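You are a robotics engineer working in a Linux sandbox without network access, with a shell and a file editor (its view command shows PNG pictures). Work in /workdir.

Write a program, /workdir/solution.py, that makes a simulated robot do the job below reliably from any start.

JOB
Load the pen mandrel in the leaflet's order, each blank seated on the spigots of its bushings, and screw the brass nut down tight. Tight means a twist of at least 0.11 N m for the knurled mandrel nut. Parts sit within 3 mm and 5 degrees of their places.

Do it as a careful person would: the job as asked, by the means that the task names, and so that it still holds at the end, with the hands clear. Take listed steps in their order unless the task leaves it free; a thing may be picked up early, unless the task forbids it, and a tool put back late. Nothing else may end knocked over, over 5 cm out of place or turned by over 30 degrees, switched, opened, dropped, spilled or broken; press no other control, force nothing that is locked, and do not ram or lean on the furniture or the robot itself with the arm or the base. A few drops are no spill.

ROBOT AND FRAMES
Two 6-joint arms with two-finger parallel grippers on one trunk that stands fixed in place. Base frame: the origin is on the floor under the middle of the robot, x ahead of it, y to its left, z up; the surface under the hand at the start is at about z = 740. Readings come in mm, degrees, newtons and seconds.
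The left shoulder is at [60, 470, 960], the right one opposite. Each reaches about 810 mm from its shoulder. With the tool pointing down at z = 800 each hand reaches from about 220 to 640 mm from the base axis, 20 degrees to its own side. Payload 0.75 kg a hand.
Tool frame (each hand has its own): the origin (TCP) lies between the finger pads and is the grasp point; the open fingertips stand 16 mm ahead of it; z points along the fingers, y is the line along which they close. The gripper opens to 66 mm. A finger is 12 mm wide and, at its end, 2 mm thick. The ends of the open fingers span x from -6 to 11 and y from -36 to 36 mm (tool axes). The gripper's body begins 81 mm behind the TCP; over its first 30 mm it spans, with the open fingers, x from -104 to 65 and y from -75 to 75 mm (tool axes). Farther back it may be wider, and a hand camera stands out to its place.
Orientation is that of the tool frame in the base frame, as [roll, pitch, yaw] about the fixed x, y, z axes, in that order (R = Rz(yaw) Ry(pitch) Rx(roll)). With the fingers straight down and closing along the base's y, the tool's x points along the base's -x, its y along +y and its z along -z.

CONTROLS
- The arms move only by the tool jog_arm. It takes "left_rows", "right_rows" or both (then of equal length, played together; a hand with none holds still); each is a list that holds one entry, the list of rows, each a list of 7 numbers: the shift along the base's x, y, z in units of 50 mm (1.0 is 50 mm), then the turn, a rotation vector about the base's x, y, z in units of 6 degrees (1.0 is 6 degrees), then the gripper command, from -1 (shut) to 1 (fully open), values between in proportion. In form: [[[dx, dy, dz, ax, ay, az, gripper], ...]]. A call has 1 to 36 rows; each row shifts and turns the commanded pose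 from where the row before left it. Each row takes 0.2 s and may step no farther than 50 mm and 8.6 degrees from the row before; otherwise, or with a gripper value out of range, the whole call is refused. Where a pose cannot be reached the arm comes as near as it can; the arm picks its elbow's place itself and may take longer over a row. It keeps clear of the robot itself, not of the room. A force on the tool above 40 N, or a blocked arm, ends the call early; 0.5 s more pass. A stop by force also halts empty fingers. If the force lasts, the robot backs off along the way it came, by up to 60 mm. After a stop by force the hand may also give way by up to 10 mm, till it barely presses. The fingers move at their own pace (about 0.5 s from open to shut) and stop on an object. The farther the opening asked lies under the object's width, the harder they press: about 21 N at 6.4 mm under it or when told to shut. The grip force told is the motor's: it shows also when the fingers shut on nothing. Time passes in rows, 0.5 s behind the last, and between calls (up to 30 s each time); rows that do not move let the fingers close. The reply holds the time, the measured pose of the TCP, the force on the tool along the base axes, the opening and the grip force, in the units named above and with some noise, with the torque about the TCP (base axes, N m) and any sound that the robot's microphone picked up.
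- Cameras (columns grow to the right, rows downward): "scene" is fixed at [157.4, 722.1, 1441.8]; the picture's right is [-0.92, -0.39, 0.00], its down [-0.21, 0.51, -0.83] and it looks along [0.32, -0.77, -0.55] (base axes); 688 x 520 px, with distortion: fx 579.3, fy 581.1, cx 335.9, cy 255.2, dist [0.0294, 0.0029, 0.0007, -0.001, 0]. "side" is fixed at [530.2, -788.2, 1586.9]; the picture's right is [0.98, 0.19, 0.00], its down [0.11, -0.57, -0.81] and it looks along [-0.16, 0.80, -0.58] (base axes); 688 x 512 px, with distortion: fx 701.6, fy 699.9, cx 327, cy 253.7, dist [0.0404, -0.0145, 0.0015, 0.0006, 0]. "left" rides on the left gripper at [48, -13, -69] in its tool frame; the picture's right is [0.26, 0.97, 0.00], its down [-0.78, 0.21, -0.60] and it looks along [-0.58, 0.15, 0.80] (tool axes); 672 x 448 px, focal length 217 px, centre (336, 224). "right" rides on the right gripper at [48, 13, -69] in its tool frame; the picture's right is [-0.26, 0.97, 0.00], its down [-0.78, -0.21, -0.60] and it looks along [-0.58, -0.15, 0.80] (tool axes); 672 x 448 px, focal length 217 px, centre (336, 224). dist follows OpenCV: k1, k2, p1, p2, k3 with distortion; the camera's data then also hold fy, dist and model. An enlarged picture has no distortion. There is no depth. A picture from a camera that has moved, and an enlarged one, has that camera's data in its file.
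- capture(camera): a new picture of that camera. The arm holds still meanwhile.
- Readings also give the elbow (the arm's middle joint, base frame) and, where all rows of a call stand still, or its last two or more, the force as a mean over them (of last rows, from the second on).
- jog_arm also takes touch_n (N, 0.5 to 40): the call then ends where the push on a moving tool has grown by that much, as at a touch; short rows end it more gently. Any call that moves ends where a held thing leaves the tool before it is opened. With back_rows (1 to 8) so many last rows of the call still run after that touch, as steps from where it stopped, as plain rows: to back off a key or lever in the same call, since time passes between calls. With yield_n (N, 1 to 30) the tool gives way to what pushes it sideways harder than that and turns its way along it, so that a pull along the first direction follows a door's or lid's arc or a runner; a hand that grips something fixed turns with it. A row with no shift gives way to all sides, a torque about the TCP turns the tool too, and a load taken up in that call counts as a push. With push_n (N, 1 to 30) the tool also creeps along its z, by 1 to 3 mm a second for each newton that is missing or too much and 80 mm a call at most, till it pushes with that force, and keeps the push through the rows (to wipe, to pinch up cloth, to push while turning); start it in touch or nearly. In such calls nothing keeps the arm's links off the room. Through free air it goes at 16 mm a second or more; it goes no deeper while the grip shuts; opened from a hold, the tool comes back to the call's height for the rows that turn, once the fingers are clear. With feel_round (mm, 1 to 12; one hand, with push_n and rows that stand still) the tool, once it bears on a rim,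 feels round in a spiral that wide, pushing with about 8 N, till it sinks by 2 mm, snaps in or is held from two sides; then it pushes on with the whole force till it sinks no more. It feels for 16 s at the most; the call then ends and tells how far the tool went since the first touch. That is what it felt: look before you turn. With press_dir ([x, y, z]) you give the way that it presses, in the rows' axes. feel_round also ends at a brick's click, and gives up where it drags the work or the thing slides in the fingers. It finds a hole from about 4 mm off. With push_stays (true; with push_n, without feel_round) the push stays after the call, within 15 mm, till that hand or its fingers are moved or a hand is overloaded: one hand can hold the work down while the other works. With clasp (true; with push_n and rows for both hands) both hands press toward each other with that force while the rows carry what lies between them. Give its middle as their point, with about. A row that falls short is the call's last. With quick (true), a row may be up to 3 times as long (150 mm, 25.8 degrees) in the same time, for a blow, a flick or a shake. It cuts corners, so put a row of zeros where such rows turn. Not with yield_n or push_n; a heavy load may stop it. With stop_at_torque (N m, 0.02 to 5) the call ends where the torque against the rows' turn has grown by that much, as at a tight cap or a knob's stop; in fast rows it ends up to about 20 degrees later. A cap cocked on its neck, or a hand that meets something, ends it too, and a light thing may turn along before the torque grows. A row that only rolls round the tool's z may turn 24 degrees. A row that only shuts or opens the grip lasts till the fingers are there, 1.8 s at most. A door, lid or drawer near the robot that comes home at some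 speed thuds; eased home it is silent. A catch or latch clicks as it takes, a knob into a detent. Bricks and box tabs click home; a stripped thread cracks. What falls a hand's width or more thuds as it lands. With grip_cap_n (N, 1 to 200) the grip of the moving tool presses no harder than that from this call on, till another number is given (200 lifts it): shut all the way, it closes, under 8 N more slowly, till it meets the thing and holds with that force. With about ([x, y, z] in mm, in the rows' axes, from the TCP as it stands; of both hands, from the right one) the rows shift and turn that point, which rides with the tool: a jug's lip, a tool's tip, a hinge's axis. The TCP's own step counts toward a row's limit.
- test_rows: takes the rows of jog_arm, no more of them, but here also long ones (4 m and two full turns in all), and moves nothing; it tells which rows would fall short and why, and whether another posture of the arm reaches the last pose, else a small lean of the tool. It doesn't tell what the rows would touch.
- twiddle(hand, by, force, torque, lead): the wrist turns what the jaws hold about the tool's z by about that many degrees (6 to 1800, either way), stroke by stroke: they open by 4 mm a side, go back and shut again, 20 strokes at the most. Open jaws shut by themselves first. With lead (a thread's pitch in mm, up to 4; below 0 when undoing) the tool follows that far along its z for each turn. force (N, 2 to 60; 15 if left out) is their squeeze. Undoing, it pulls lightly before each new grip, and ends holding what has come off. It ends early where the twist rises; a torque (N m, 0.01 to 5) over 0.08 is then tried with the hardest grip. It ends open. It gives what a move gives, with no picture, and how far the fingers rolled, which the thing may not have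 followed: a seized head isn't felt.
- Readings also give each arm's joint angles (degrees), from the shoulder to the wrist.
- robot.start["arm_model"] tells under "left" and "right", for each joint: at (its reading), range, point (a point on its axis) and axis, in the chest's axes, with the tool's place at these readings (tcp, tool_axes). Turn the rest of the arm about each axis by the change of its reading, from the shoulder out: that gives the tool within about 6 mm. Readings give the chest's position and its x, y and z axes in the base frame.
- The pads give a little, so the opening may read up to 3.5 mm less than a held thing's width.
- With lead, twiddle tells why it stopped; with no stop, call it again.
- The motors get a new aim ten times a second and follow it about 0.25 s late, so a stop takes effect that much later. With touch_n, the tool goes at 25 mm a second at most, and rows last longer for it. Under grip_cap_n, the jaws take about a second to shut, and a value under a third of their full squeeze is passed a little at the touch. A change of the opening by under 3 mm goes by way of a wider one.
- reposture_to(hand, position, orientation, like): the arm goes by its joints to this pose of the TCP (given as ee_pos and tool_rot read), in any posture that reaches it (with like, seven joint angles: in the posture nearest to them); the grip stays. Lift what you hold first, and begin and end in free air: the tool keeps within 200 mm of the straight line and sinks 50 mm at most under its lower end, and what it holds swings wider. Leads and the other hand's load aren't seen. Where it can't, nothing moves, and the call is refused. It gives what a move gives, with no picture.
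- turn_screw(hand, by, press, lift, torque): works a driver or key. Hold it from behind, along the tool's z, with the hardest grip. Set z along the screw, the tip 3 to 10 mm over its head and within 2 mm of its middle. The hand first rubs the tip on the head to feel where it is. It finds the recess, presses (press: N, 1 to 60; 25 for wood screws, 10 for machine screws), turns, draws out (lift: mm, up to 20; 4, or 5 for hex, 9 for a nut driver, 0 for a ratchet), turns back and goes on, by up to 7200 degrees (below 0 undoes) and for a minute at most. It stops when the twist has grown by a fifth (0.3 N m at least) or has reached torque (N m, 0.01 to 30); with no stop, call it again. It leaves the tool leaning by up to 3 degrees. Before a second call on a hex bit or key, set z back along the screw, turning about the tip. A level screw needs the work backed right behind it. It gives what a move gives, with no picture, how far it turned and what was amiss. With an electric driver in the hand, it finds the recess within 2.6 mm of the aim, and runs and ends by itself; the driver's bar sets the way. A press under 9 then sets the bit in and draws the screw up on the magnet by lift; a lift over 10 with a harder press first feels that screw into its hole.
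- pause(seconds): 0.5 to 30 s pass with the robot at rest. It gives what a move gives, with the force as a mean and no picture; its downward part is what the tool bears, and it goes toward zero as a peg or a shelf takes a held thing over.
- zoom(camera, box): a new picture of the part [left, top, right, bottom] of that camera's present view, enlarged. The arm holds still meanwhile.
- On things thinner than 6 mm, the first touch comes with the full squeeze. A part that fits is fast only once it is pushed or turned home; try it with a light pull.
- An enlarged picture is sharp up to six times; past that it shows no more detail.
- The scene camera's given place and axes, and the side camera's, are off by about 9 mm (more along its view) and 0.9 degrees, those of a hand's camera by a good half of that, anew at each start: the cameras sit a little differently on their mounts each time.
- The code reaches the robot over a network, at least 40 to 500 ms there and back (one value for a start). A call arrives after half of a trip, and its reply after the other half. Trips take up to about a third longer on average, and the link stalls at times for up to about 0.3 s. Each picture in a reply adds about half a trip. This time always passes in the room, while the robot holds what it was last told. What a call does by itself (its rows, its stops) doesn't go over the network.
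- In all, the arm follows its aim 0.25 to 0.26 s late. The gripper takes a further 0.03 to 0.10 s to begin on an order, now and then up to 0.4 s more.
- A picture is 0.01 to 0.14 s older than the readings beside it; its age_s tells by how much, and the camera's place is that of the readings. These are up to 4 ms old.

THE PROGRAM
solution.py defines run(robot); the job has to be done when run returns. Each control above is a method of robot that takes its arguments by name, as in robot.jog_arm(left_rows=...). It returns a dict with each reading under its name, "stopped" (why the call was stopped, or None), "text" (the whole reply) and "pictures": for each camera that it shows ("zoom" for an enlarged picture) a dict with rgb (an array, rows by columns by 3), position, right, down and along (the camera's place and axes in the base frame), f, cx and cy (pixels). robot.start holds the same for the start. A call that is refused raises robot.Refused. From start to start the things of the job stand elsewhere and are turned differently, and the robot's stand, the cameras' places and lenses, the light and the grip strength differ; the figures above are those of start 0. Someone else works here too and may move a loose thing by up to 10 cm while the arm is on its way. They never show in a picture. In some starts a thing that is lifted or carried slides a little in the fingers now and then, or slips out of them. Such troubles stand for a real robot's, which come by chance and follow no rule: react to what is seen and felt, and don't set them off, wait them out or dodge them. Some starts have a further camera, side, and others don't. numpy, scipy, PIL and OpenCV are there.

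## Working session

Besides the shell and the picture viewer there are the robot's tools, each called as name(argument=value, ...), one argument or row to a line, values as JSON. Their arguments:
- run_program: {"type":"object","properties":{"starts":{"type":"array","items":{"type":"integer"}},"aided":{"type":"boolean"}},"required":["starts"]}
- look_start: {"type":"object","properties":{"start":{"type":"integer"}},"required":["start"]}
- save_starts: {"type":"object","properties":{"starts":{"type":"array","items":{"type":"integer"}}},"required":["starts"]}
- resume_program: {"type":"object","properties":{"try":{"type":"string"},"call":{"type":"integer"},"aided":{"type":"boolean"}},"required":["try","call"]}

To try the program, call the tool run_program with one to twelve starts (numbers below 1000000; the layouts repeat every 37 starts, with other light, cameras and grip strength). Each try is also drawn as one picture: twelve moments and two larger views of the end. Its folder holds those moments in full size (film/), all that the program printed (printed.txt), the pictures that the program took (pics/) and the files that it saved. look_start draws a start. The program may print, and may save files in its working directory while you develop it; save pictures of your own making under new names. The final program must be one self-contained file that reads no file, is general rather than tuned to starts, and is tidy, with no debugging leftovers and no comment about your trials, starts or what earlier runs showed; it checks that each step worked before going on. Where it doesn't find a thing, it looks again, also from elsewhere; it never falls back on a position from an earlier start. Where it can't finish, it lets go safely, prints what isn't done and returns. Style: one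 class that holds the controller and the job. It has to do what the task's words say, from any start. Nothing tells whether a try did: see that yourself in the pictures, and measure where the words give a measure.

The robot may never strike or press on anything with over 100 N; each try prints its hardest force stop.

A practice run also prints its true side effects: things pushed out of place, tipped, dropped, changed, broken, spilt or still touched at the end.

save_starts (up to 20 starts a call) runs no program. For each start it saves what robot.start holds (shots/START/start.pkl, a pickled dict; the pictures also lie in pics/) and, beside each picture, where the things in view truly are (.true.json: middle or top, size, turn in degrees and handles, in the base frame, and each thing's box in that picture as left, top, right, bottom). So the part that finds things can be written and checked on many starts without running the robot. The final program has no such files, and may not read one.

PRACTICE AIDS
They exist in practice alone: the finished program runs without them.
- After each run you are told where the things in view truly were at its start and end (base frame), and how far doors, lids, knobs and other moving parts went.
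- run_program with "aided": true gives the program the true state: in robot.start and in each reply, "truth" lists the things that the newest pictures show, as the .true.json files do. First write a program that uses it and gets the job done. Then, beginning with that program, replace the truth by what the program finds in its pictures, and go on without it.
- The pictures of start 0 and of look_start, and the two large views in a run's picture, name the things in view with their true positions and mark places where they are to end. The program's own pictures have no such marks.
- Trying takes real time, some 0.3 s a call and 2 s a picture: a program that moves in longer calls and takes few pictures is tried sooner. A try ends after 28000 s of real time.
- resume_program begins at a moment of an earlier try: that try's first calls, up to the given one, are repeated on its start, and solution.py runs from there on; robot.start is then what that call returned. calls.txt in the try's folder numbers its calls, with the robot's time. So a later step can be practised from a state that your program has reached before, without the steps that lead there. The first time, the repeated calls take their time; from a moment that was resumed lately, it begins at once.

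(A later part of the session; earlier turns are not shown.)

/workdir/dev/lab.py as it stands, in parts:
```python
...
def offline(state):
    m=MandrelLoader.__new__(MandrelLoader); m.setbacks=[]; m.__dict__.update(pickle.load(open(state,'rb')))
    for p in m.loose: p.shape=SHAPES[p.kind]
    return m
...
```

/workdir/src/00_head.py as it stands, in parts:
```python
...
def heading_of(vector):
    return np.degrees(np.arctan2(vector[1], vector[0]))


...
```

run_program(
  starts=[280,276,260,261,264,265,269,270,273,275,286,293],
  aided=false,
)

```text
start 280: the program ran to its end; ended at 1719 s after 1222 calls; force stops 0; side effects: none; picture: runs/044_start280/film.png
truly, at the start (base frame, mm): black spacer middle [550.0, 320.0, 747.0], turned 170.0 degrees; end bushing middle [504.0, 107.0, 749.0], turned 105.0 degrees; purple pen blank middle [466.0, 342.0, 766.0], turned -168.0 degrees; middle bushing middle [575.0, 119.0, 752.0], turned -110.0 degrees; yellow pen blank middle [566.0, 40.0, 762.0], turned -120.0 degrees; end bushing middle [515.0, -26.0, 767.0], turned -86.0 degrees; black spacer middle [394.0, 203.0, 747.0], turned -109.0 degrees; nylon washer middle [420.0, -33.0, 768.0], turned -86.0 degrees; knurled mandrel nut middle [488.0, -134.0, 748.0], turned 21.0 degrees; maple peg middle [323.0, -203.0, 784.0], turned -90.0 degrees; maple peg middle [378.0, -203.0, 784.0], turned -90.0 degrees; maple peg middle [323.0, -257.0, 784.0], turned -90.0 degrees; maple peg middle [433.0, -203.0, 784.0], turned -90.0 degrees; maple peg middle [378.0, -257.0, 784.0], turned -90.0 degrees; maple peg middle [433.0, -257.0, 784.0], turned -90.0 degrees; dowel board middle [378.0, -230.0, 749.0], turned -90.0 degrees
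truly, at the end (base frame, mm): black spacer middle [448.0, 120.0, 777.0], turned 172.0 degrees; end bushing middle [448.0, 120.0, 793.0], turned -149.0 degrees; purple pen blank middle [448.0, 120.0, 821.0], turned -95.0 degrees; middle bushing middle [448.0, 120.0, 852.0], turned -94.0 degrees; yellow pen blank middle [448.0, 120.0, 880.0], turned -94.0 degrees; end bushing middle [448.0, 120.0, 904.0], turned -76.0 degrees; black spacer middle [448.0, 120.0, 920.0], turned -27.0 degrees; nylon washer middle [448.0, 120.0, 929.0], turned -46.0 degrees; knurled mandrel nut middle [448.0, 120.0, 940.0], turned -52.0 degrees; mug tree post middle [413.0, -580.0, 862.0], turned -90.0 degrees; maple peg middle [323.0, -257.0, 784.0], turned -90.0 degrees; amber pressure plate middle [313.0, 540.0, 745.0], turned -90.0 degrees; mug tree foot middle [398.0, -400.0, 751.0], turned -90.0 degrees; post board middle [378.0, -580.0, 749.0], turned -90.0 degrees; maple peg middle [378.0, -257.0, 784.0], turned -90.0 degrees; star knob middle [433.0, 485.0, 753.0], turned -90.0 degrees
Trouble: the yellow blank is no longer where it was seen.
The mandrel is loaded and the nut is tight.

start 276: the program ran to its end; ended at 1623 s after 1137 calls; force stops 0; side effects: none; picture: runs/044_start276/film.png
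truly, at the start (base frame, mm): black spacer middle [579.0, 258.0, 747.0], turned -101.0 degrees; end bushing middle [597.0, 114.0, 749.0], turned 102.0 degrees; purple pen blank middle [620.0, 262.0, 766.0], turned 157.0 degrees; middle bushing middle [405.0, 52.0, 752.0], turned 13.0 degrees; yellow pen blank middle [535.0, -211.0, 762.0], turned -123.0 degrees; end bushing middle [586.0, -130.0, 767.0], turned -92.0 degrees; black spacer middle [442.0, -199.0, 747.0], turned 155.0 degrees; nylon washer middle [490.0, -128.0, 768.0], turned -92.0 degrees; knurled mandrel nut middle [354.0, -157.0, 748.0], turned 69.0 degrees; drilled plywood arc middle [414.0, 760.0, 747.0], turned -90.0 degrees; maple peg middle [423.0, -303.0, 784.0], turned -90.0 degrees; maple peg middle [478.0, -303.0, 784.0], turned -90.0 degrees; maple peg middle [423.0, -357.0, 784.0], turned -90.0 degrees; amber pressure plate middle [413.0, 440.0, 745.0], turned -90.0 degrees; right peg board middle [562.0, -130.0, 760.0], turned -92.0 degrees
truly, at the end (base frame, mm): black spacer middle [548.0, 20.0, 777.0], turned -142.0 degrees; end bushing middle [548.0, 20.0, 793.0], turned 55.0 degrees; purple pen blank middle [548.0, 20.0, 821.0], turned 140.0 degrees; middle bushing middle [548.0, 20.0, 852.0], turned -11.0 degrees; yellow pen blank middle [547.0, 20.0, 880.0], turned -93.0 degrees; end bushing middle [548.0, 20.0, 904.0], turned -113.0 degrees; black spacer middle [548.0, 20.0, 920.0], turned -135.0 degrees; nylon washer middle [548.0, 20.0, 929.0], turned -25.0 degrees; knurled mandrel nut middle [548.0, 20.0, 940.0], turned 74.0 degrees; maple peg middle [423.0, -357.0, 784.0], turned -90.0 degrees; maple peg middle [423.0, -303.0, 784.0], turned -90.0 degrees; maple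 peg middle [478.0, -357.0, 784.0], turned -90.0 degrees; amber pressure plate middle [413.0, 440.0, 745.0], turned -90.0 degrees; maple peg middle [478.0, -303.0, 784.0], turned -90.0 degrees; mug tree post middle [513.0, -680.0, 862.0], turned -90.0 degrees; maple peg middle [533.0, -357.0, 784.0], turned -90.0 degrees
The mandrel is loaded and the nut is tight.

start 260: the program ran to its end; ended at 1286 s after 881 calls; force stops 0; side effects: none; picture: runs/044_start260/film.png
truly, at the start (base frame, mm): black spacer middle [301.0, 58.0, 747.0], turned 59.0 degrees; end bushing middle [511.0, 184.0, 749.0], turned 122.0 degrees; purple pen blank middle [474.0, 197.0, 766.0], turned -92.0 degrees; middle bushing middle [394.0, -64.0, 760.0], turned -165.0 degrees; yellow pen blank middle [455.0, 25.0, 762.0], turned 157.0 degrees; end bushing middle [358.0, -211.0, 767.0], turned -98.0 degrees; black spacer middle [476.0, -132.0, 747.0], turned -61.0 degrees; nylon washer middle [263.0, -197.0, 768.0], turned -98.0 degrees; knurled mandrel nut middle [488.0, -331.0, 748.0], turned 3.0 degrees; maple peg middle [273.0, -353.0, 784.0], turned -90.0 degrees; maple peg middle [328.0, -353.0, 784.0], turned -90.0 degrees; right peg board middle [335.0, -207.0, 760.0], turned -98.0 degrees; maple peg middle [383.0, -353.0, 784.0], turned -90.0 degrees; maple peg middle [273.0, -407.0, 784.0], turned -90.0 degrees; maple peg middle [328.0, -407.0, 784.0], turned -90.0 degrees; maple peg middle [383.0, -407.0, 784.0], turned -90.0 degrees
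truly, at the end (base frame, mm): black spacer middle [398.0, -30.0, 920.0], turned 25.0 degrees; end bushing middle [398.0, -30.0, 793.0], turned 142.0 degrees; purple pen blank middle [397.0, -31.0, 821.0], turned -88.0 degrees; middle bushing middle [398.0, -30.0, 852.0], turned 130.0 degrees; yellow pen blank middle [397.0, -30.0, 880.0], turned 178.0 degrees; end bushing middle [398.0, -30.0, 904.0], turned -27.0 degrees; black spacer middle [398.0, -30.0, 777.0], turned -70.0 degrees; nylon washer middle [398.0, -30.0, 929.0], turned -163.0 degrees; knurled mandrel nut middle [398.0, -30.0, 940.0], turned -31.0 degrees; maple peg middle [273.0, -407.0, 784.0], turned -90.0 degrees; maple peg middle [328.0, -407.0, 784.0], turned -90.0 degrees; maple peg middle [273.0, -353.0, 784.0], turned -90.0 degrees; maple peg middle [328.0, -353.0, 784.0], turned -90.0 degrees; maple peg middle [383.0, -407.0, 784.0], turned -90.0 degrees; maple peg middle [383.0, -353.0, 784.0], turned -90.0 degrees; amber pressure plate middle [263.0, 390.0, 745.0], turned -90.0 degrees
The mandrel is loaded and the nut is tight.

start 261: the program ran to its end; ended at 1256 s after 981 calls; force stops 0; side effects: none; picture: runs/044_start261/film.png
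truly, at the start (base frame, mm): black spacer middle [420.0, 258.0, 747.0], turned -86.0 degrees; end bushing middle [465.0, 121.0, 749.0], turned 81.0 degrees; purple pen blank middle [360.0, 71.0, 766.0], turned 139.0 degrees; middle bushing middle [355.0, -24.0, 752.0], turned 144.0 degrees; yellow pen blank middle [351.0, -234.0, 750.0], turned -12.0 degrees; end bushing middle [375.0, -144.0, 767.0], turned -77.0 degrees; black spacer middle [534.0, -36.0, 747.0], turned -39.0 degrees; nylon washer middle [281.0, -166.0, 768.0], turned -77.0 degrees; knurled mandrel nut middle [518.0, -53.0, 748.0], turned -68.0 degrees; right peg board middle [352.0, -149.0, 760.0], turned -77.0 degrees; maple peg middle [323.0, -303.0, 784.0], turned -90.0 degrees; maple peg middle [378.0, -303.0, 784.0], turned -90.0 degrees; left peg board middle [457.0, 192.0, 760.0], turned -101.0 degrees; maple peg middle [433.0, -303.0, 784.0], turned -90.0 degrees; maple peg middle [323.0, -357.0, 784.0], turned -90.0 degrees; maple peg middle [378.0, -357.0, 784.0], turned -90.0 degrees
truly, at the end (base frame, mm): black spacer middle [448.0, 20.0, 777.0], turned -6.0 degrees; end bushing middle [448.0, 20.0, 793.0], turned 103.0 degrees; purple pen blank middle [448.0, 20.0, 821.0], turned -179.0 degrees; middle bushing middle [448.0, 20.0, 852.0], turned 101.0 degrees; yellow pen blank middle [448.0, 20.0, 880.0], turned -91.0 degrees; end bushing middle [448.0, 20.0, 904.0], turned -159.0 degrees; black spacer middle [448.0, 20.0, 920.0], turned 85.0 degrees; nylon washer middle [448.0, 20.0, 929.0], turned -128.0 degrees; knurled mandrel nut middle [448.0, 20.0, 940.0], turned -109.0 degrees; maple peg middle [323.0, -357.0, 784.0], turned -90.0 degrees; maple peg middle [378.0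, -357.0, 784.0], turned -90.0 degrees; maple peg middle [323.0, -303.0, 784.0], turned -90.0 degrees; mug tree post middle [413.0, -680.0, 862.0], turned -90.0 degrees; maple peg middle [378.0, -303.0, 784.0], turned -90.0 degrees; maple peg middle [433.0, -357.0, 784.0], turned -90.0 degrees; amber pressure plate middle [313.0, 440.0, 745.0], turned -90.0 degrees
The mandrel is loaded and the nut is tight.

start 264: the program ran to its end; ended at 1505 s after 989 calls; force stops 0; side effects: none; picture: runs/044_start264/film.png
truly, at the start (base frame, mm): black spacer middle [474.0, 286.0, 747.0], turned -145.0 degrees; end bushing middle [365.0, 273.0, 749.0], turned 31.0 degrees; purple pen blank middle [477.0, 57.0, 750.0], turned -14.0 degrees; middle bushing middle [313.0, 85.0, 752.0], turned -136.0 degrees; yellow pen blank middle [416.0, -29.0, 762.0], turned -125.0 degrees; end bushing middle [460.0, -128.0, 767.0], turned -100.0 degrees; black spacer middle [374.0, 10.0, 747.0], turned -129.0 degrees; nylon washer middle [365.0, -112.0, 768.0], turned -100.0 degrees; knurled mandrel nut middle [454.0, 23.0, 748.0], turned -163.0 degrees; left peg board middle [383.0, 220.0, 760.0], turned -90.0 degrees; maple peg middle [273.0, -253.0, 784.0], turned -90.0 degrees; maple peg middle [328.0, -253.0, 784.0], turned -90.0 degrees; maple peg middle [383.0, -253.0, 784.0], turned -90.0 degrees; right peg board middle [436.0, -124.0, 760.0], turned -100.0 degrees; maple peg middle [273.0, -307.0, 784.0], turned -90.0 degrees; maple peg middle [328.0, -307.0, 784.0], turned -90.0 degrees
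truly, at the end (base frame, mm): black spacer middle [398.0, 70.0, 777.0], turned -163.0 degrees; end bushing middle [398.0, 70.0, 793.0], turned 133.0 degrees; purple pen blank middle [398.0, 70.0, 821.0], turned 88.0 degrees; middle bushing middle [398.0, 70.0, 852.0], turned 148.0 degrees; yellow pen blank middle [398.0, 70.0, 880.0], turned 179.0 degrees; end bushing middle [398.0, 70.0, 904.0], turned -143.0 degrees; black spacer middle [398.0, 70.0, 920.0], turned -157.0 degrees; nylon washer middle [398.0, 70.0, 929.0], turned -89.0 degrees; knurled mandrel nut middle [398.0, 70.0, 940.0], turned 148.0 degrees; mug tree post middle [363.0, -630.0, 862.0], turned -90.0 degrees; maple peg middle [273.0, -307.0, 784.0], turned -90.0 degrees; maple peg middle [328.0, -307.0, 784.0], turned -90.0 degrees; mug tree foot middle [348.0, -450.0, 751.0], turned -90.0 degrees; maple peg middle [383.0, -307.0, 784.0], turned -90.0 degrees; amber pressure plate middle [263.0, 490.0, 745.0], turned -90.0 degrees; maple peg middle [273.0, -253.0, 784.0], turned -90.0 degrees
Trouble: the end bushing is no longer where it was seen.
The mandrel is loaded and the nut is tight.

start 265: the program ran to its end; ended at 1382 s after 879 calls; force stops 0; side effects: none; picture: runs/044_start265/film.png
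truly, at the start (base frame, mm): black spacer middle [405.0, 358.0, 747.0], turned 112.0 degrees; end bushing middle [355.0, 344.0, 749.0], turned -146.0 degrees; purple pen blank middle [521.0, 331.0, 766.0], turned 125.0 degrees; middle bushing middle [521.0, 141.0, 752.0], turned -10.0 degrees; yellow pen blank middle [411.0, 25.0, 762.0], turned 60.0 degrees; end bushing middle [415.0, -39.0, 767.0], turned -89.0 degrees; black spacer middle [314.0, 25.0, 747.0], turned -44.0 degrees; nylon washer middle [319.0, -41.0, 768.0], turned -89.0 degrees; knurled mandrel nut middle [306.0, -126.0, 748.0], turned -126.0 degrees; maple peg middle [273.0, -203.0, 784.0], turned -90.0 degrees; maple peg middle [328.0, -203.0, 784.0], turned -90.0 degrees; left peg board middle [383.0, 270.0, 760.0], turned -90.0 degrees; right peg board middle [391.0, -39.0, 760.0], turned -89.0 degrees; maple peg middle [383.0, -203.0, 784.0], turned -90.0 degrees; maple peg middle [273.0, -257.0, 784.0], turned -90.0 degrees; maple peg middle [328.0, -257.0, 784.0], turned -90.0 degrees
truly, at the end (base frame, mm): black spacer middle [398.0, 120.0, 920.0], turned 170.0 degrees; end bushing middle [398.0, 120.0, 793.0], turned -165.0 degrees; purple pen blank middle [397.0, 120.0, 821.0], turned 0.0 degrees; middle bushing middle [398.0, 120.0, 852.0], turned -69.0 degrees; yellow pen blank middle [398.0, 120.0, 880.0], turned 90.0 degrees; end bushing middle [398.0, 120.0, 904.0], turned -91.0 degrees; black spacer middle [398.0, 120.0, 777.0], turned -131.0 degrees; nylon washer middle [398.0, 120.0, 929.0], turned -50.0 degrees; knurled mandrel nut middle [398.0, 120.0, 940.0], turned -148.0 degrees; mug tree post middle [363.0, -580.0, 862.0], turned -90.0 degrees; mug tree foot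 middle [348.0, -400.0, 751.0], turned -90.0 degrees; maple peg middle [273.0, -257.0, 784.0], turned -90.0 degrees; amber pressure plate middle [263.0, 540.0, 745.0], turned -90.0 degrees; star knob middle [383.0, 485.0, 753.0], turned -90.0 degrees; maple peg middle [328.0, -257.0, 784.0], turned -90.0 degrees; post board middle [328.0, -580.0, 749.0], turned -90.0 degrees
Trouble: the middle bushing is no longer where it was seen.
The mandrel is loaded and the nut is tight.

start 269: the program ran to its end; ended at 1077 s after 835 calls; force stops 0; side effects: none; picture: runs/044_start269/film.png
truly, at the start (base frame, mm): black spacer middle [330.0, 258.0, 747.0], turned -140.0 degrees; end bushing middle [522.0, 287.0, 749.0], turned 76.0 degrees; purple pen blank middle [395.0, 42.0, 766.0], turned -52.0 degrees; middle bushing middle [364.0, 196.0, 752.0], turned -88.0 degrees; yellow pen blank middle [482.0, 183.0, 762.0], turned 131.0 degrees; end bushing middle [464.0, -39.0, 767.0], turned -83.0 degrees; black spacer middle [374.0, -130.0, 747.0], turned -99.0 degrees; nylon washer middle [369.0, -51.0, 768.0], turned -83.0 degrees; knurled mandrel nut middle [504.0, 49.0, 748.0], turned -110.0 degrees; maple peg middle [273.0, -203.0, 784.0], turned -90.0 degrees; maple peg middle [328.0, -203.0, 784.0], turned -90.0 degrees; maple peg middle [383.0, -203.0, 784.0], turned -90.0 degrees; right peg board middle [440.0, -42.0, 760.0], turned -83.0 degrees; maple peg middle [273.0, -257.0, 784.0], turned -90.0 degrees; left peg board middle [384.0, 304.0, 760.0], turned -86.0 degrees; maple peg middle [328.0, -257.0, 784.0], turned -90.0 degrees
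truly, at the end (base frame, mm): black spacer middle [398.0, 120.0, 920.0], turned 32.0 degrees; end bushing middle [398.0, 120.0, 793.0], turned 178.0 degrees; purple pen blank middle [397.0, 120.0, 821.0], turned 178.0 degrees; middle bushing middle [398.0, 120.0, 852.0], turned 5.0 degrees; yellow pen blank middle [397.0, 120.0, 880.0], turned -2.0 degrees; end bushing middle [398.0, 120.0, 904.0], turned -149.0 degrees; black spacer middle [398.0, 120.0, 777.0], turned -137.0 degrees; nylon washer middle [398.0, 120.0, 929.0], turned -53.0 degrees; knurled mandrel nut middle [398.0, 120.0, 940.0], turned -129.0 degrees; mug tree post middle [363.0, -580.0, 862.0], turned -90.0 degrees; mug tree foot middle [348.0, -400.0, 751.0], turned -90.0 degrees; maple peg middle [273.0, -257.0, 784.0], turned -90.0 degrees; star knob middle [383.0, 485.0, 753.0], turned -90.0 degrees; amber pressure plate middle [263.0, 540.0, 745.0], turned -90.0 degrees; maple peg middle [328.0, -257.0, 784.0], turned -90.0 degrees; post board middle [328.0, -580.0, 749.0], turned -90.0 degrees
The mandrel is loaded and the nut is tight.

start 270: the program ran to its end; ended at 1139 s after 802 calls; force stops 0; side effects: none; picture: runs/044_start270/film.png
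truly, at the start (base frame, mm): black spacer middle [308.0, 268.0, 765.0], turned 59.0 degrees; end bushing middle [478.0, 30.0, 749.0], turned -109.0 degrees; purple pen blank middle [438.0, 27.0, 766.0], turned 108.0 degrees; middle bushing middle [517.0, -36.0, 752.0], turned -93.0 degrees; yellow pen blank middle [308.0, 91.0, 762.0], turned -27.0 degrees; end bushing middle [341.0, -46.0, 767.0], turned -87.0 degrees; black spacer middle [316.0, 152.0, 747.0], turned -89.0 degrees; nylon washer middle [245.0, -51.0, 768.0], turned -87.0 degrees; knurled mandrel nut middle [415.0, 225.0, 748.0], turned -25.0 degrees; right peg board middle [317.0, -48.0, 760.0], turned -87.0 degrees; maple peg middle [273.0, -203.0, 784.0], turned -90.0 degrees; maple peg middle [328.0, -203.0, 784.0], turned -90.0 degrees; maple peg middle [383.0, -203.0, 784.0], turned -90.0 degrees; maple peg middle [273.0, -257.0, 784.0], turned -90.0 degrees; maple peg middle [328.0, -257.0, 784.0], turned -90.0 degrees; maple peg middle [383.0, -257.0, 784.0], turned -90.0 degrees
truly, at the end (base frame, mm): black spacer middle [398.0, 120.0, 920.0], turned -68.0 degrees; end bushing middle [398.0, 120.0, 793.0], turned -99.0 degrees; purple pen blank middle [398.0, 121.0, 821.0], turned -2.0 degrees; middle bushing middle [398.0, 120.0, 852.0], turned -92.0 degrees; yellow pen blank middle [399.0, 120.0, 880.0], turned 89.0 degrees; end bushing middle [399.0, 120.0, 904.0], turned -45.0 degrees; black spacer middle [398.0, 120.0, 777.0], turned -72.0 degrees; nylon washer middle [398.0, 120.0, 929.0], turned 3.0 degrees; knurled mandrel nut middle [398.0, 120.0, 940.0], turned -141.0 degrees; mug tree post middle [363.0, -580.0, 862.0], turned -90.0 degrees; mug tree foot middle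 [348.0, -400.0, 751.0], turned -90.0 degrees; maple peg middle [273.0, -257.0, 784.0], turned -90.0 degrees; star knob middle [383.0, 485.0, 753.0], turned -90.0 degrees; amber pressure plate middle [263.0, 540.0, 745.0], turned -90.0 degrees; maple peg middle [328.0, -257.0, 784.0], turned -90.0 degrees; post board middle [328.0, -580.0, 749.0], turned -90.0 degrees
The mandrel is loaded and the nut is tight.

start 273: the program ran to its end; ended at 1128 s after 850 calls; force stops 0; side effects: none; picture: runs/044_start273/film.png
truly, at the start (base frame, mm): black spacer middle [503.0, 219.0, 747.0], turned -166.0 degrees; end bushing middle [235.0, 217.0, 747.0], turned -136.0 degrees; purple pen blank middle [502.0, 349.0, 766.0], turned -130.0 degrees; middle bushing middle [440.0, 299.0, 752.0], turned 128.0 degrees; yellow pen blank middle [399.0, 54.0, 762.0], turned 81.0 degrees; end bushing middle [347.0, -48.0, 767.0], turned -94.0 degrees; black spacer middle [419.0, -110.0, 747.0], turned 18.0 degrees; nylon washer middle [251.0, -41.0, 768.0], turned -94.0 degrees; knurled mandrel nut middle [311.0, 70.0, 748.0], turned -20.0 degrees; mug tree post middle [363.0, -580.0, 862.0], turned -90.0 degrees; mug tree foot middle [348.0, -400.0, 751.0], turned -90.0 degrees; left peg board middle [370.0, 255.0, 760.0], turned -86.0 degrees; post board middle [328.0, -580.0, 749.0], turned -90.0 degrees; maple peg middle [273.0, -257.0, 784.0], turned -90.0 degrees; maple peg middle [328.0, -257.0, 784.0], turned -90.0 degrees; maple peg middle [383.0, -257.0, 784.0], turned -90.0 degrees
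truly, at the end (base frame, mm): black spacer middle [398.0, 120.0, 777.0], turned -176.0 degrees; end bushing middle [398.0, 120.0, 793.0], turned -52.0 degrees; purple pen blank middle [399.0, 120.0, 821.0], turned 91.0 degrees; middle bushing middle [398.0, 120.0, 852.0], turned 126.0 degrees; yellow pen blank middle [398.0, 120.0, 880.0], turned 2.0 degrees; end bushing middle [398.0, 120.0, 904.0], turned -95.0 degrees; black spacer middle [398.0, 120.0, 920.0], turned 80.0 degrees; nylon washer middle [398.0, 120.0, 929.0], turned -14.0 degrees; knurled mandrel nut middle [398.0, 120.0, 940.0], turned -82.0 degrees; mug tree post middle [363.0, -580.0, 862.0], turned -90.0 degrees; mug tree foot middle [348.0, -400.0, 751.0], turned -90.0 degrees; maple peg middle [273.0, -257.0, 784.0], turned -90.0 degrees; star knob middle [383.0, 485.0, 753.0], turned -90.0 degrees; post board middle [328.0, -580.0, 749.0], turned -90.0 degrees; maple peg middle [328.0, -257.0, 784.0], turned -90.0 degrees; amber pressure plate middle [263.0, 540.0, 745.0], turned -90.0 degrees
The mandrel is loaded and the nut is tight.

start 275: the program ran to its end; ended at 1302 s after 842 calls; force stops 0; side effects: none; picture: runs/044_start275/film.png
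truly, at the start (base frame, mm): black spacer middle [351.0, 41.0, 747.0], turned -23.0 degrees; end bushing middle [464.0, 177.0, 767.0], turned 171.0 degrees; purple pen blank middle [238.0, 211.0, 750.0], turned 100.0 degrees; middle bushing middle [286.0, 1.0, 752.0], turned -176.0 degrees; yellow pen blank middle [251.0, -96.0, 762.0], turned -91.0 degrees; end bushing middle [449.0, -91.0, 767.0], turned -90.0 degrees; black spacer middle [512.0, 35.0, 747.0], turned -71.0 degrees; nylon washer middle [353.0, -91.0, 768.0], turned -90.0 degrees; knurled mandrel nut middle [469.0, -25.0, 748.0], turned -159.0 degrees; maple peg middle [273.0, -253.0, 784.0], turned -90.0 degrees; maple peg middle [328.0, -253.0, 784.0], turned -90.0 degrees; maple peg middle [383.0, -253.0, 784.0], turned -90.0 degrees; left peg board middle [392.0, 177.0, 760.0], turned -79.0 degrees; right peg board middle [425.0, -91.0, 760.0], turned -90.0 degrees; maple peg middle [273.0, -307.0, 784.0], turned -90.0 degrees; maple peg middle [328.0, -307.0, 784.0], turned -90.0 degrees
truly, at the end (base frame, mm): black spacer middle [398.0, 70.0, 920.0], turned -35.0 degrees; end bushing middle [398.0, 70.0, 793.0], turned 92.0 degrees; purple pen blank middle [397.0, 71.0, 821.0], turned 91.0 degrees; middle bushing middle [398.0, 70.0, 852.0], turned 136.0 degrees; yellow pen blank middle [398.0, 70.0, 880.0], turned -89.0 degrees; end bushing middle [398.0, 70.0, 904.0], turned -28.0 degrees; black spacer middle [398.0, 70.0, 777.0], turned -99.0 degrees; nylon washer middle [398.0, 70.0, 929.0], turned -32.0 degrees; knurled mandrel nut middle [398.0, 70.0, 940.0], turned 127.0 degrees; mug tree post middle [363.0, -630.0, 862.0], turned -90.0 degrees; maple peg middle [273.0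, -307.0, 784.0], turned -90.0 degrees; maple peg middle [328.0, -307.0, 784.0], turned -90.0 degrees; mug tree foot middle [348.0, -450.0, 751.0], turned -90.0 degrees; amber pressure plate middle [263.0, 490.0, 745.0], turned -90.0 degrees; maple peg middle [383.0, -307.0, 784.0], turned -90.0 degrees; star knob middle [383.0, 435.0, 753.0], turned -90.0 degrees
The mandrel is loaded and the nut is tight.

start 286: the program ran to its end; ended at 1221 s after 853 calls; force stops 0; side effects: none; picture: runs/044_start286/film.png
truly, at the start (base frame, mm): black spacer middle [435.0, 121.0, 765.0], turned -16.0 degrees; end bushing middle [353.0, -46.0, 749.0], turned 87.0 degrees; purple pen blank middle [357.0, 64.0, 766.0], turned 95.0 degrees; middle bushing middle [297.0, 207.0, 752.0], turned 116.0 degrees; yellow pen blank middle [292.0, 34.0, 762.0], turned 162.0 degrees; end bushing middle [393.0, -184.0, 767.0], turned -92.0 degrees; black spacer middle [461.0, -135.0, 747.0], turned -102.0 degrees; nylon washer middle [297.0, -181.0, 768.0], turned -92.0 degrees; knurled mandrel nut middle [520.0, 58.0, 748.0], turned 90.0 degrees; left peg board middle [389.0, 142.0, 760.0], turned -86.0 degrees; right peg board middle [369.0, -183.0, 760.0], turned -92.0 degrees; maple peg middle [273.0, -353.0, 784.0], turned -90.0 degrees; maple peg middle [328.0, -353.0, 784.0], turned -90.0 degrees; maple peg middle [383.0, -353.0, 784.0], turned -90.0 degrees; star knob middle [383.0, 335.0, 753.0], turned -90.0 degrees; maple peg middle [273.0, -407.0, 784.0], turned -90.0 degrees
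truly, at the end (base frame, mm): black spacer middle [398.0, -30.0, 777.0], turned 90.0 degrees; end bushing middle [398.0, -30.0, 793.0], turned -178.0 degrees; purple pen blank middle [397.0, -30.0, 821.0], turned 2.0 degrees; middle bushing middle [398.0, -30.0, 852.0], turned 9.0 degrees; yellow pen blank middle [398.0, -30.0, 880.0], turned -92.0 degrees; end bushing middle [398.0, -30.0, 904.0], turned -131.0 degrees; black spacer middle [398.0, -30.0, 920.0], turned 40.0 degrees; nylon washer middle [398.0, -30.0, 929.0], turned -162.0 degrees; knurled mandrel nut middle [398.0, -30.0, 940.0], turned 19.0 degrees; maple peg middle [273.0, -407.0, 784.0], turned -90.0 degrees; maple peg middle [328.0, -407.0, 784.0], turned -90.0 degrees; maple peg middle [273.0, -353.0, 784.0], turned -90.0 degrees; maple peg middle [328.0, -353.0, 784.0], turned -90.0 degrees; maple peg middle [383.0, -407.0, 784.0], turned -90.0 degrees; maple peg middle [383.0, -353.0, 784.0], turned -90.0 degrees; amber pressure plate middle [263.0, 390.0, 745.0], turned -90.0 degrees
The mandrel is loaded and the nut is tight.

start 293: the program ran to its end; ended at 1587 s after 1055 calls; force stops 0; side effects: none; picture: runs/044_start293/film.png
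truly, at the start (base frame, mm): black spacer middle [285.0, -6.0, 747.0], turned -154.0 degrees; end bushing middle [466.0, 306.0, 747.0], turned 151.0 degrees; purple pen blank middle [327.0, 98.0, 750.0], turned 178.0 degrees; middle bushing middle [522.0, -53.0, 752.0], turned 48.0 degrees; yellow pen blank middle [376.0, -186.0, 750.0], turned -107.0 degrees; end bushing middle [452.0, -112.0, 767.0], turned -89.0 degrees; black spacer middle [525.0, 75.0, 747.0], turned -56.0 degrees; nylon washer middle [356.0, -114.0, 768.0], turned -89.0 degrees; knurled mandrel nut middle [285.0, 98.0, 748.0], turned -108.0 degrees; maple peg middle [273.0, -253.0, 784.0], turned -90.0 degrees; maple peg middle [328.0, -253.0, 784.0], turned -90.0 degrees; maple peg middle [383.0, -253.0, 784.0], turned -90.0 degrees; right peg board middle [428.0, -112.0, 760.0], turned -89.0 degrees; maple peg middle [273.0, -307.0, 784.0], turned -90.0 degrees; maple peg middle [328.0, -307.0, 784.0], turned -90.0 degrees; maple peg middle [383.0, -307.0, 784.0], turned -90.0 degrees
truly, at the end (base frame, mm): black spacer middle [398.0, 70.0, 777.0], turned 67.0 degrees; end bushing middle [398.0, 70.0, 793.0], turned 167.0 degrees; purple pen blank middle [398.0, 70.0, 821.0], turned -89.0 degrees; middle bushing middle [398.0, 70.0, 852.0], turned 33.0 degrees; yellow pen blank middle [398.0, 70.0, 880.0], turned 91.0 degrees; end bushing middle [398.0, 70.0, 904.0], turned -131.0 degrees; black spacer middle [398.0, 70.0, 920.0], turned -65.0 degrees; nylon washer middle [398.0, 70.0, 929.0], turned -31.0 degrees; knurled mandrel nut middle [398.0, 70.0, 940.0], turned 157.0 degrees; mug tree post middle [363.0, -630.0, 862.0], turned -90.0 degrees; maple peg middle [273.0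, -307.0, 784.0], turned -90.0 degrees; maple peg middle [328.0, -307.0, 784.0], turned -90.0 degrees; amber pressure plate middle [263.0, 490.0, 745.0], turned -90.0 degrees; star knob middle [383.0, 435.0, 753.0], turned -90.0 degrees; maple peg middle [383.0, -307.0, 784.0], turned -90.0 degrees; mug tree foot middle [348.0, -450.0, 751.0], turned -90.0 degrees
Trouble: the right arm stopped: stopped in row 17 (right hand): the held thing left the tool; the commanded pose is now the measured one.
Trouble: the yellow blank is no longer where it was seen.
The mandrel is loaded and the nut is tight.
```

```bash
cd /workdir/dev && python3 - <<'E' | cut -c1-200
from lab import *
import glob,re
out=[]
for f in sorted(glob.glob('/workdir/runs/04[012]*_start*/state_s1.pkl')):
    m=offline(f); out.append((re.search(r'start(\d+)',f).group(1),round(heading_of(m.mandrel.axes[:,0])),round(m.mandrel.score,2)))
print(*out[:12]);print(*out[12:24]);print(*out[24:])
E
ls ../runs/044_start293/film | tr '\n' ' '; grep -n -v -E "jog_arm$|zoom$|capture$" ../runs/044_start293/calls.txt | head
```

```text
('119', 0, np.float64(0.5)) ('25', 0, np.float64(0.54)) ('26', 0, np.float64(0.59)) ('27', 0, np.float64(0.56)) ('28', 0, np.float64(0.57)) ('29', 0, np.float64(0.52)) ('30', 0, np.float64(0.49)) ('32
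('108', 0, np.float64(0.55)) ('156', 0, np.float64(0.55)) ('25', 0, np.float64(0.54)) ('27', 0, np.float64(0.56)) ('32', 0, np.float64(0.53)) ('35', 0, np.float64(0.53)) ('38', 0, np.float64(0.43)) ('
('222', 0, np.float64(0.5)) ('225', 0, np.float64(0.55)) ('226', 0, np.float64(0.58)) ('230', 0, np.float64(0.55)) ('231', 0, np.float64(0.58)) ('239', 0, np.float64(0.57)) ('240', 0, np.float64(0.62)
00_0s.png 01_41s.png 02_82s.png 03_186s.png 04_260s.png 05_378s.png 06_545s.png 07_747s.png 08_970s.png 09_1192s.png 10_1404s.png 11_1587s.png 
```

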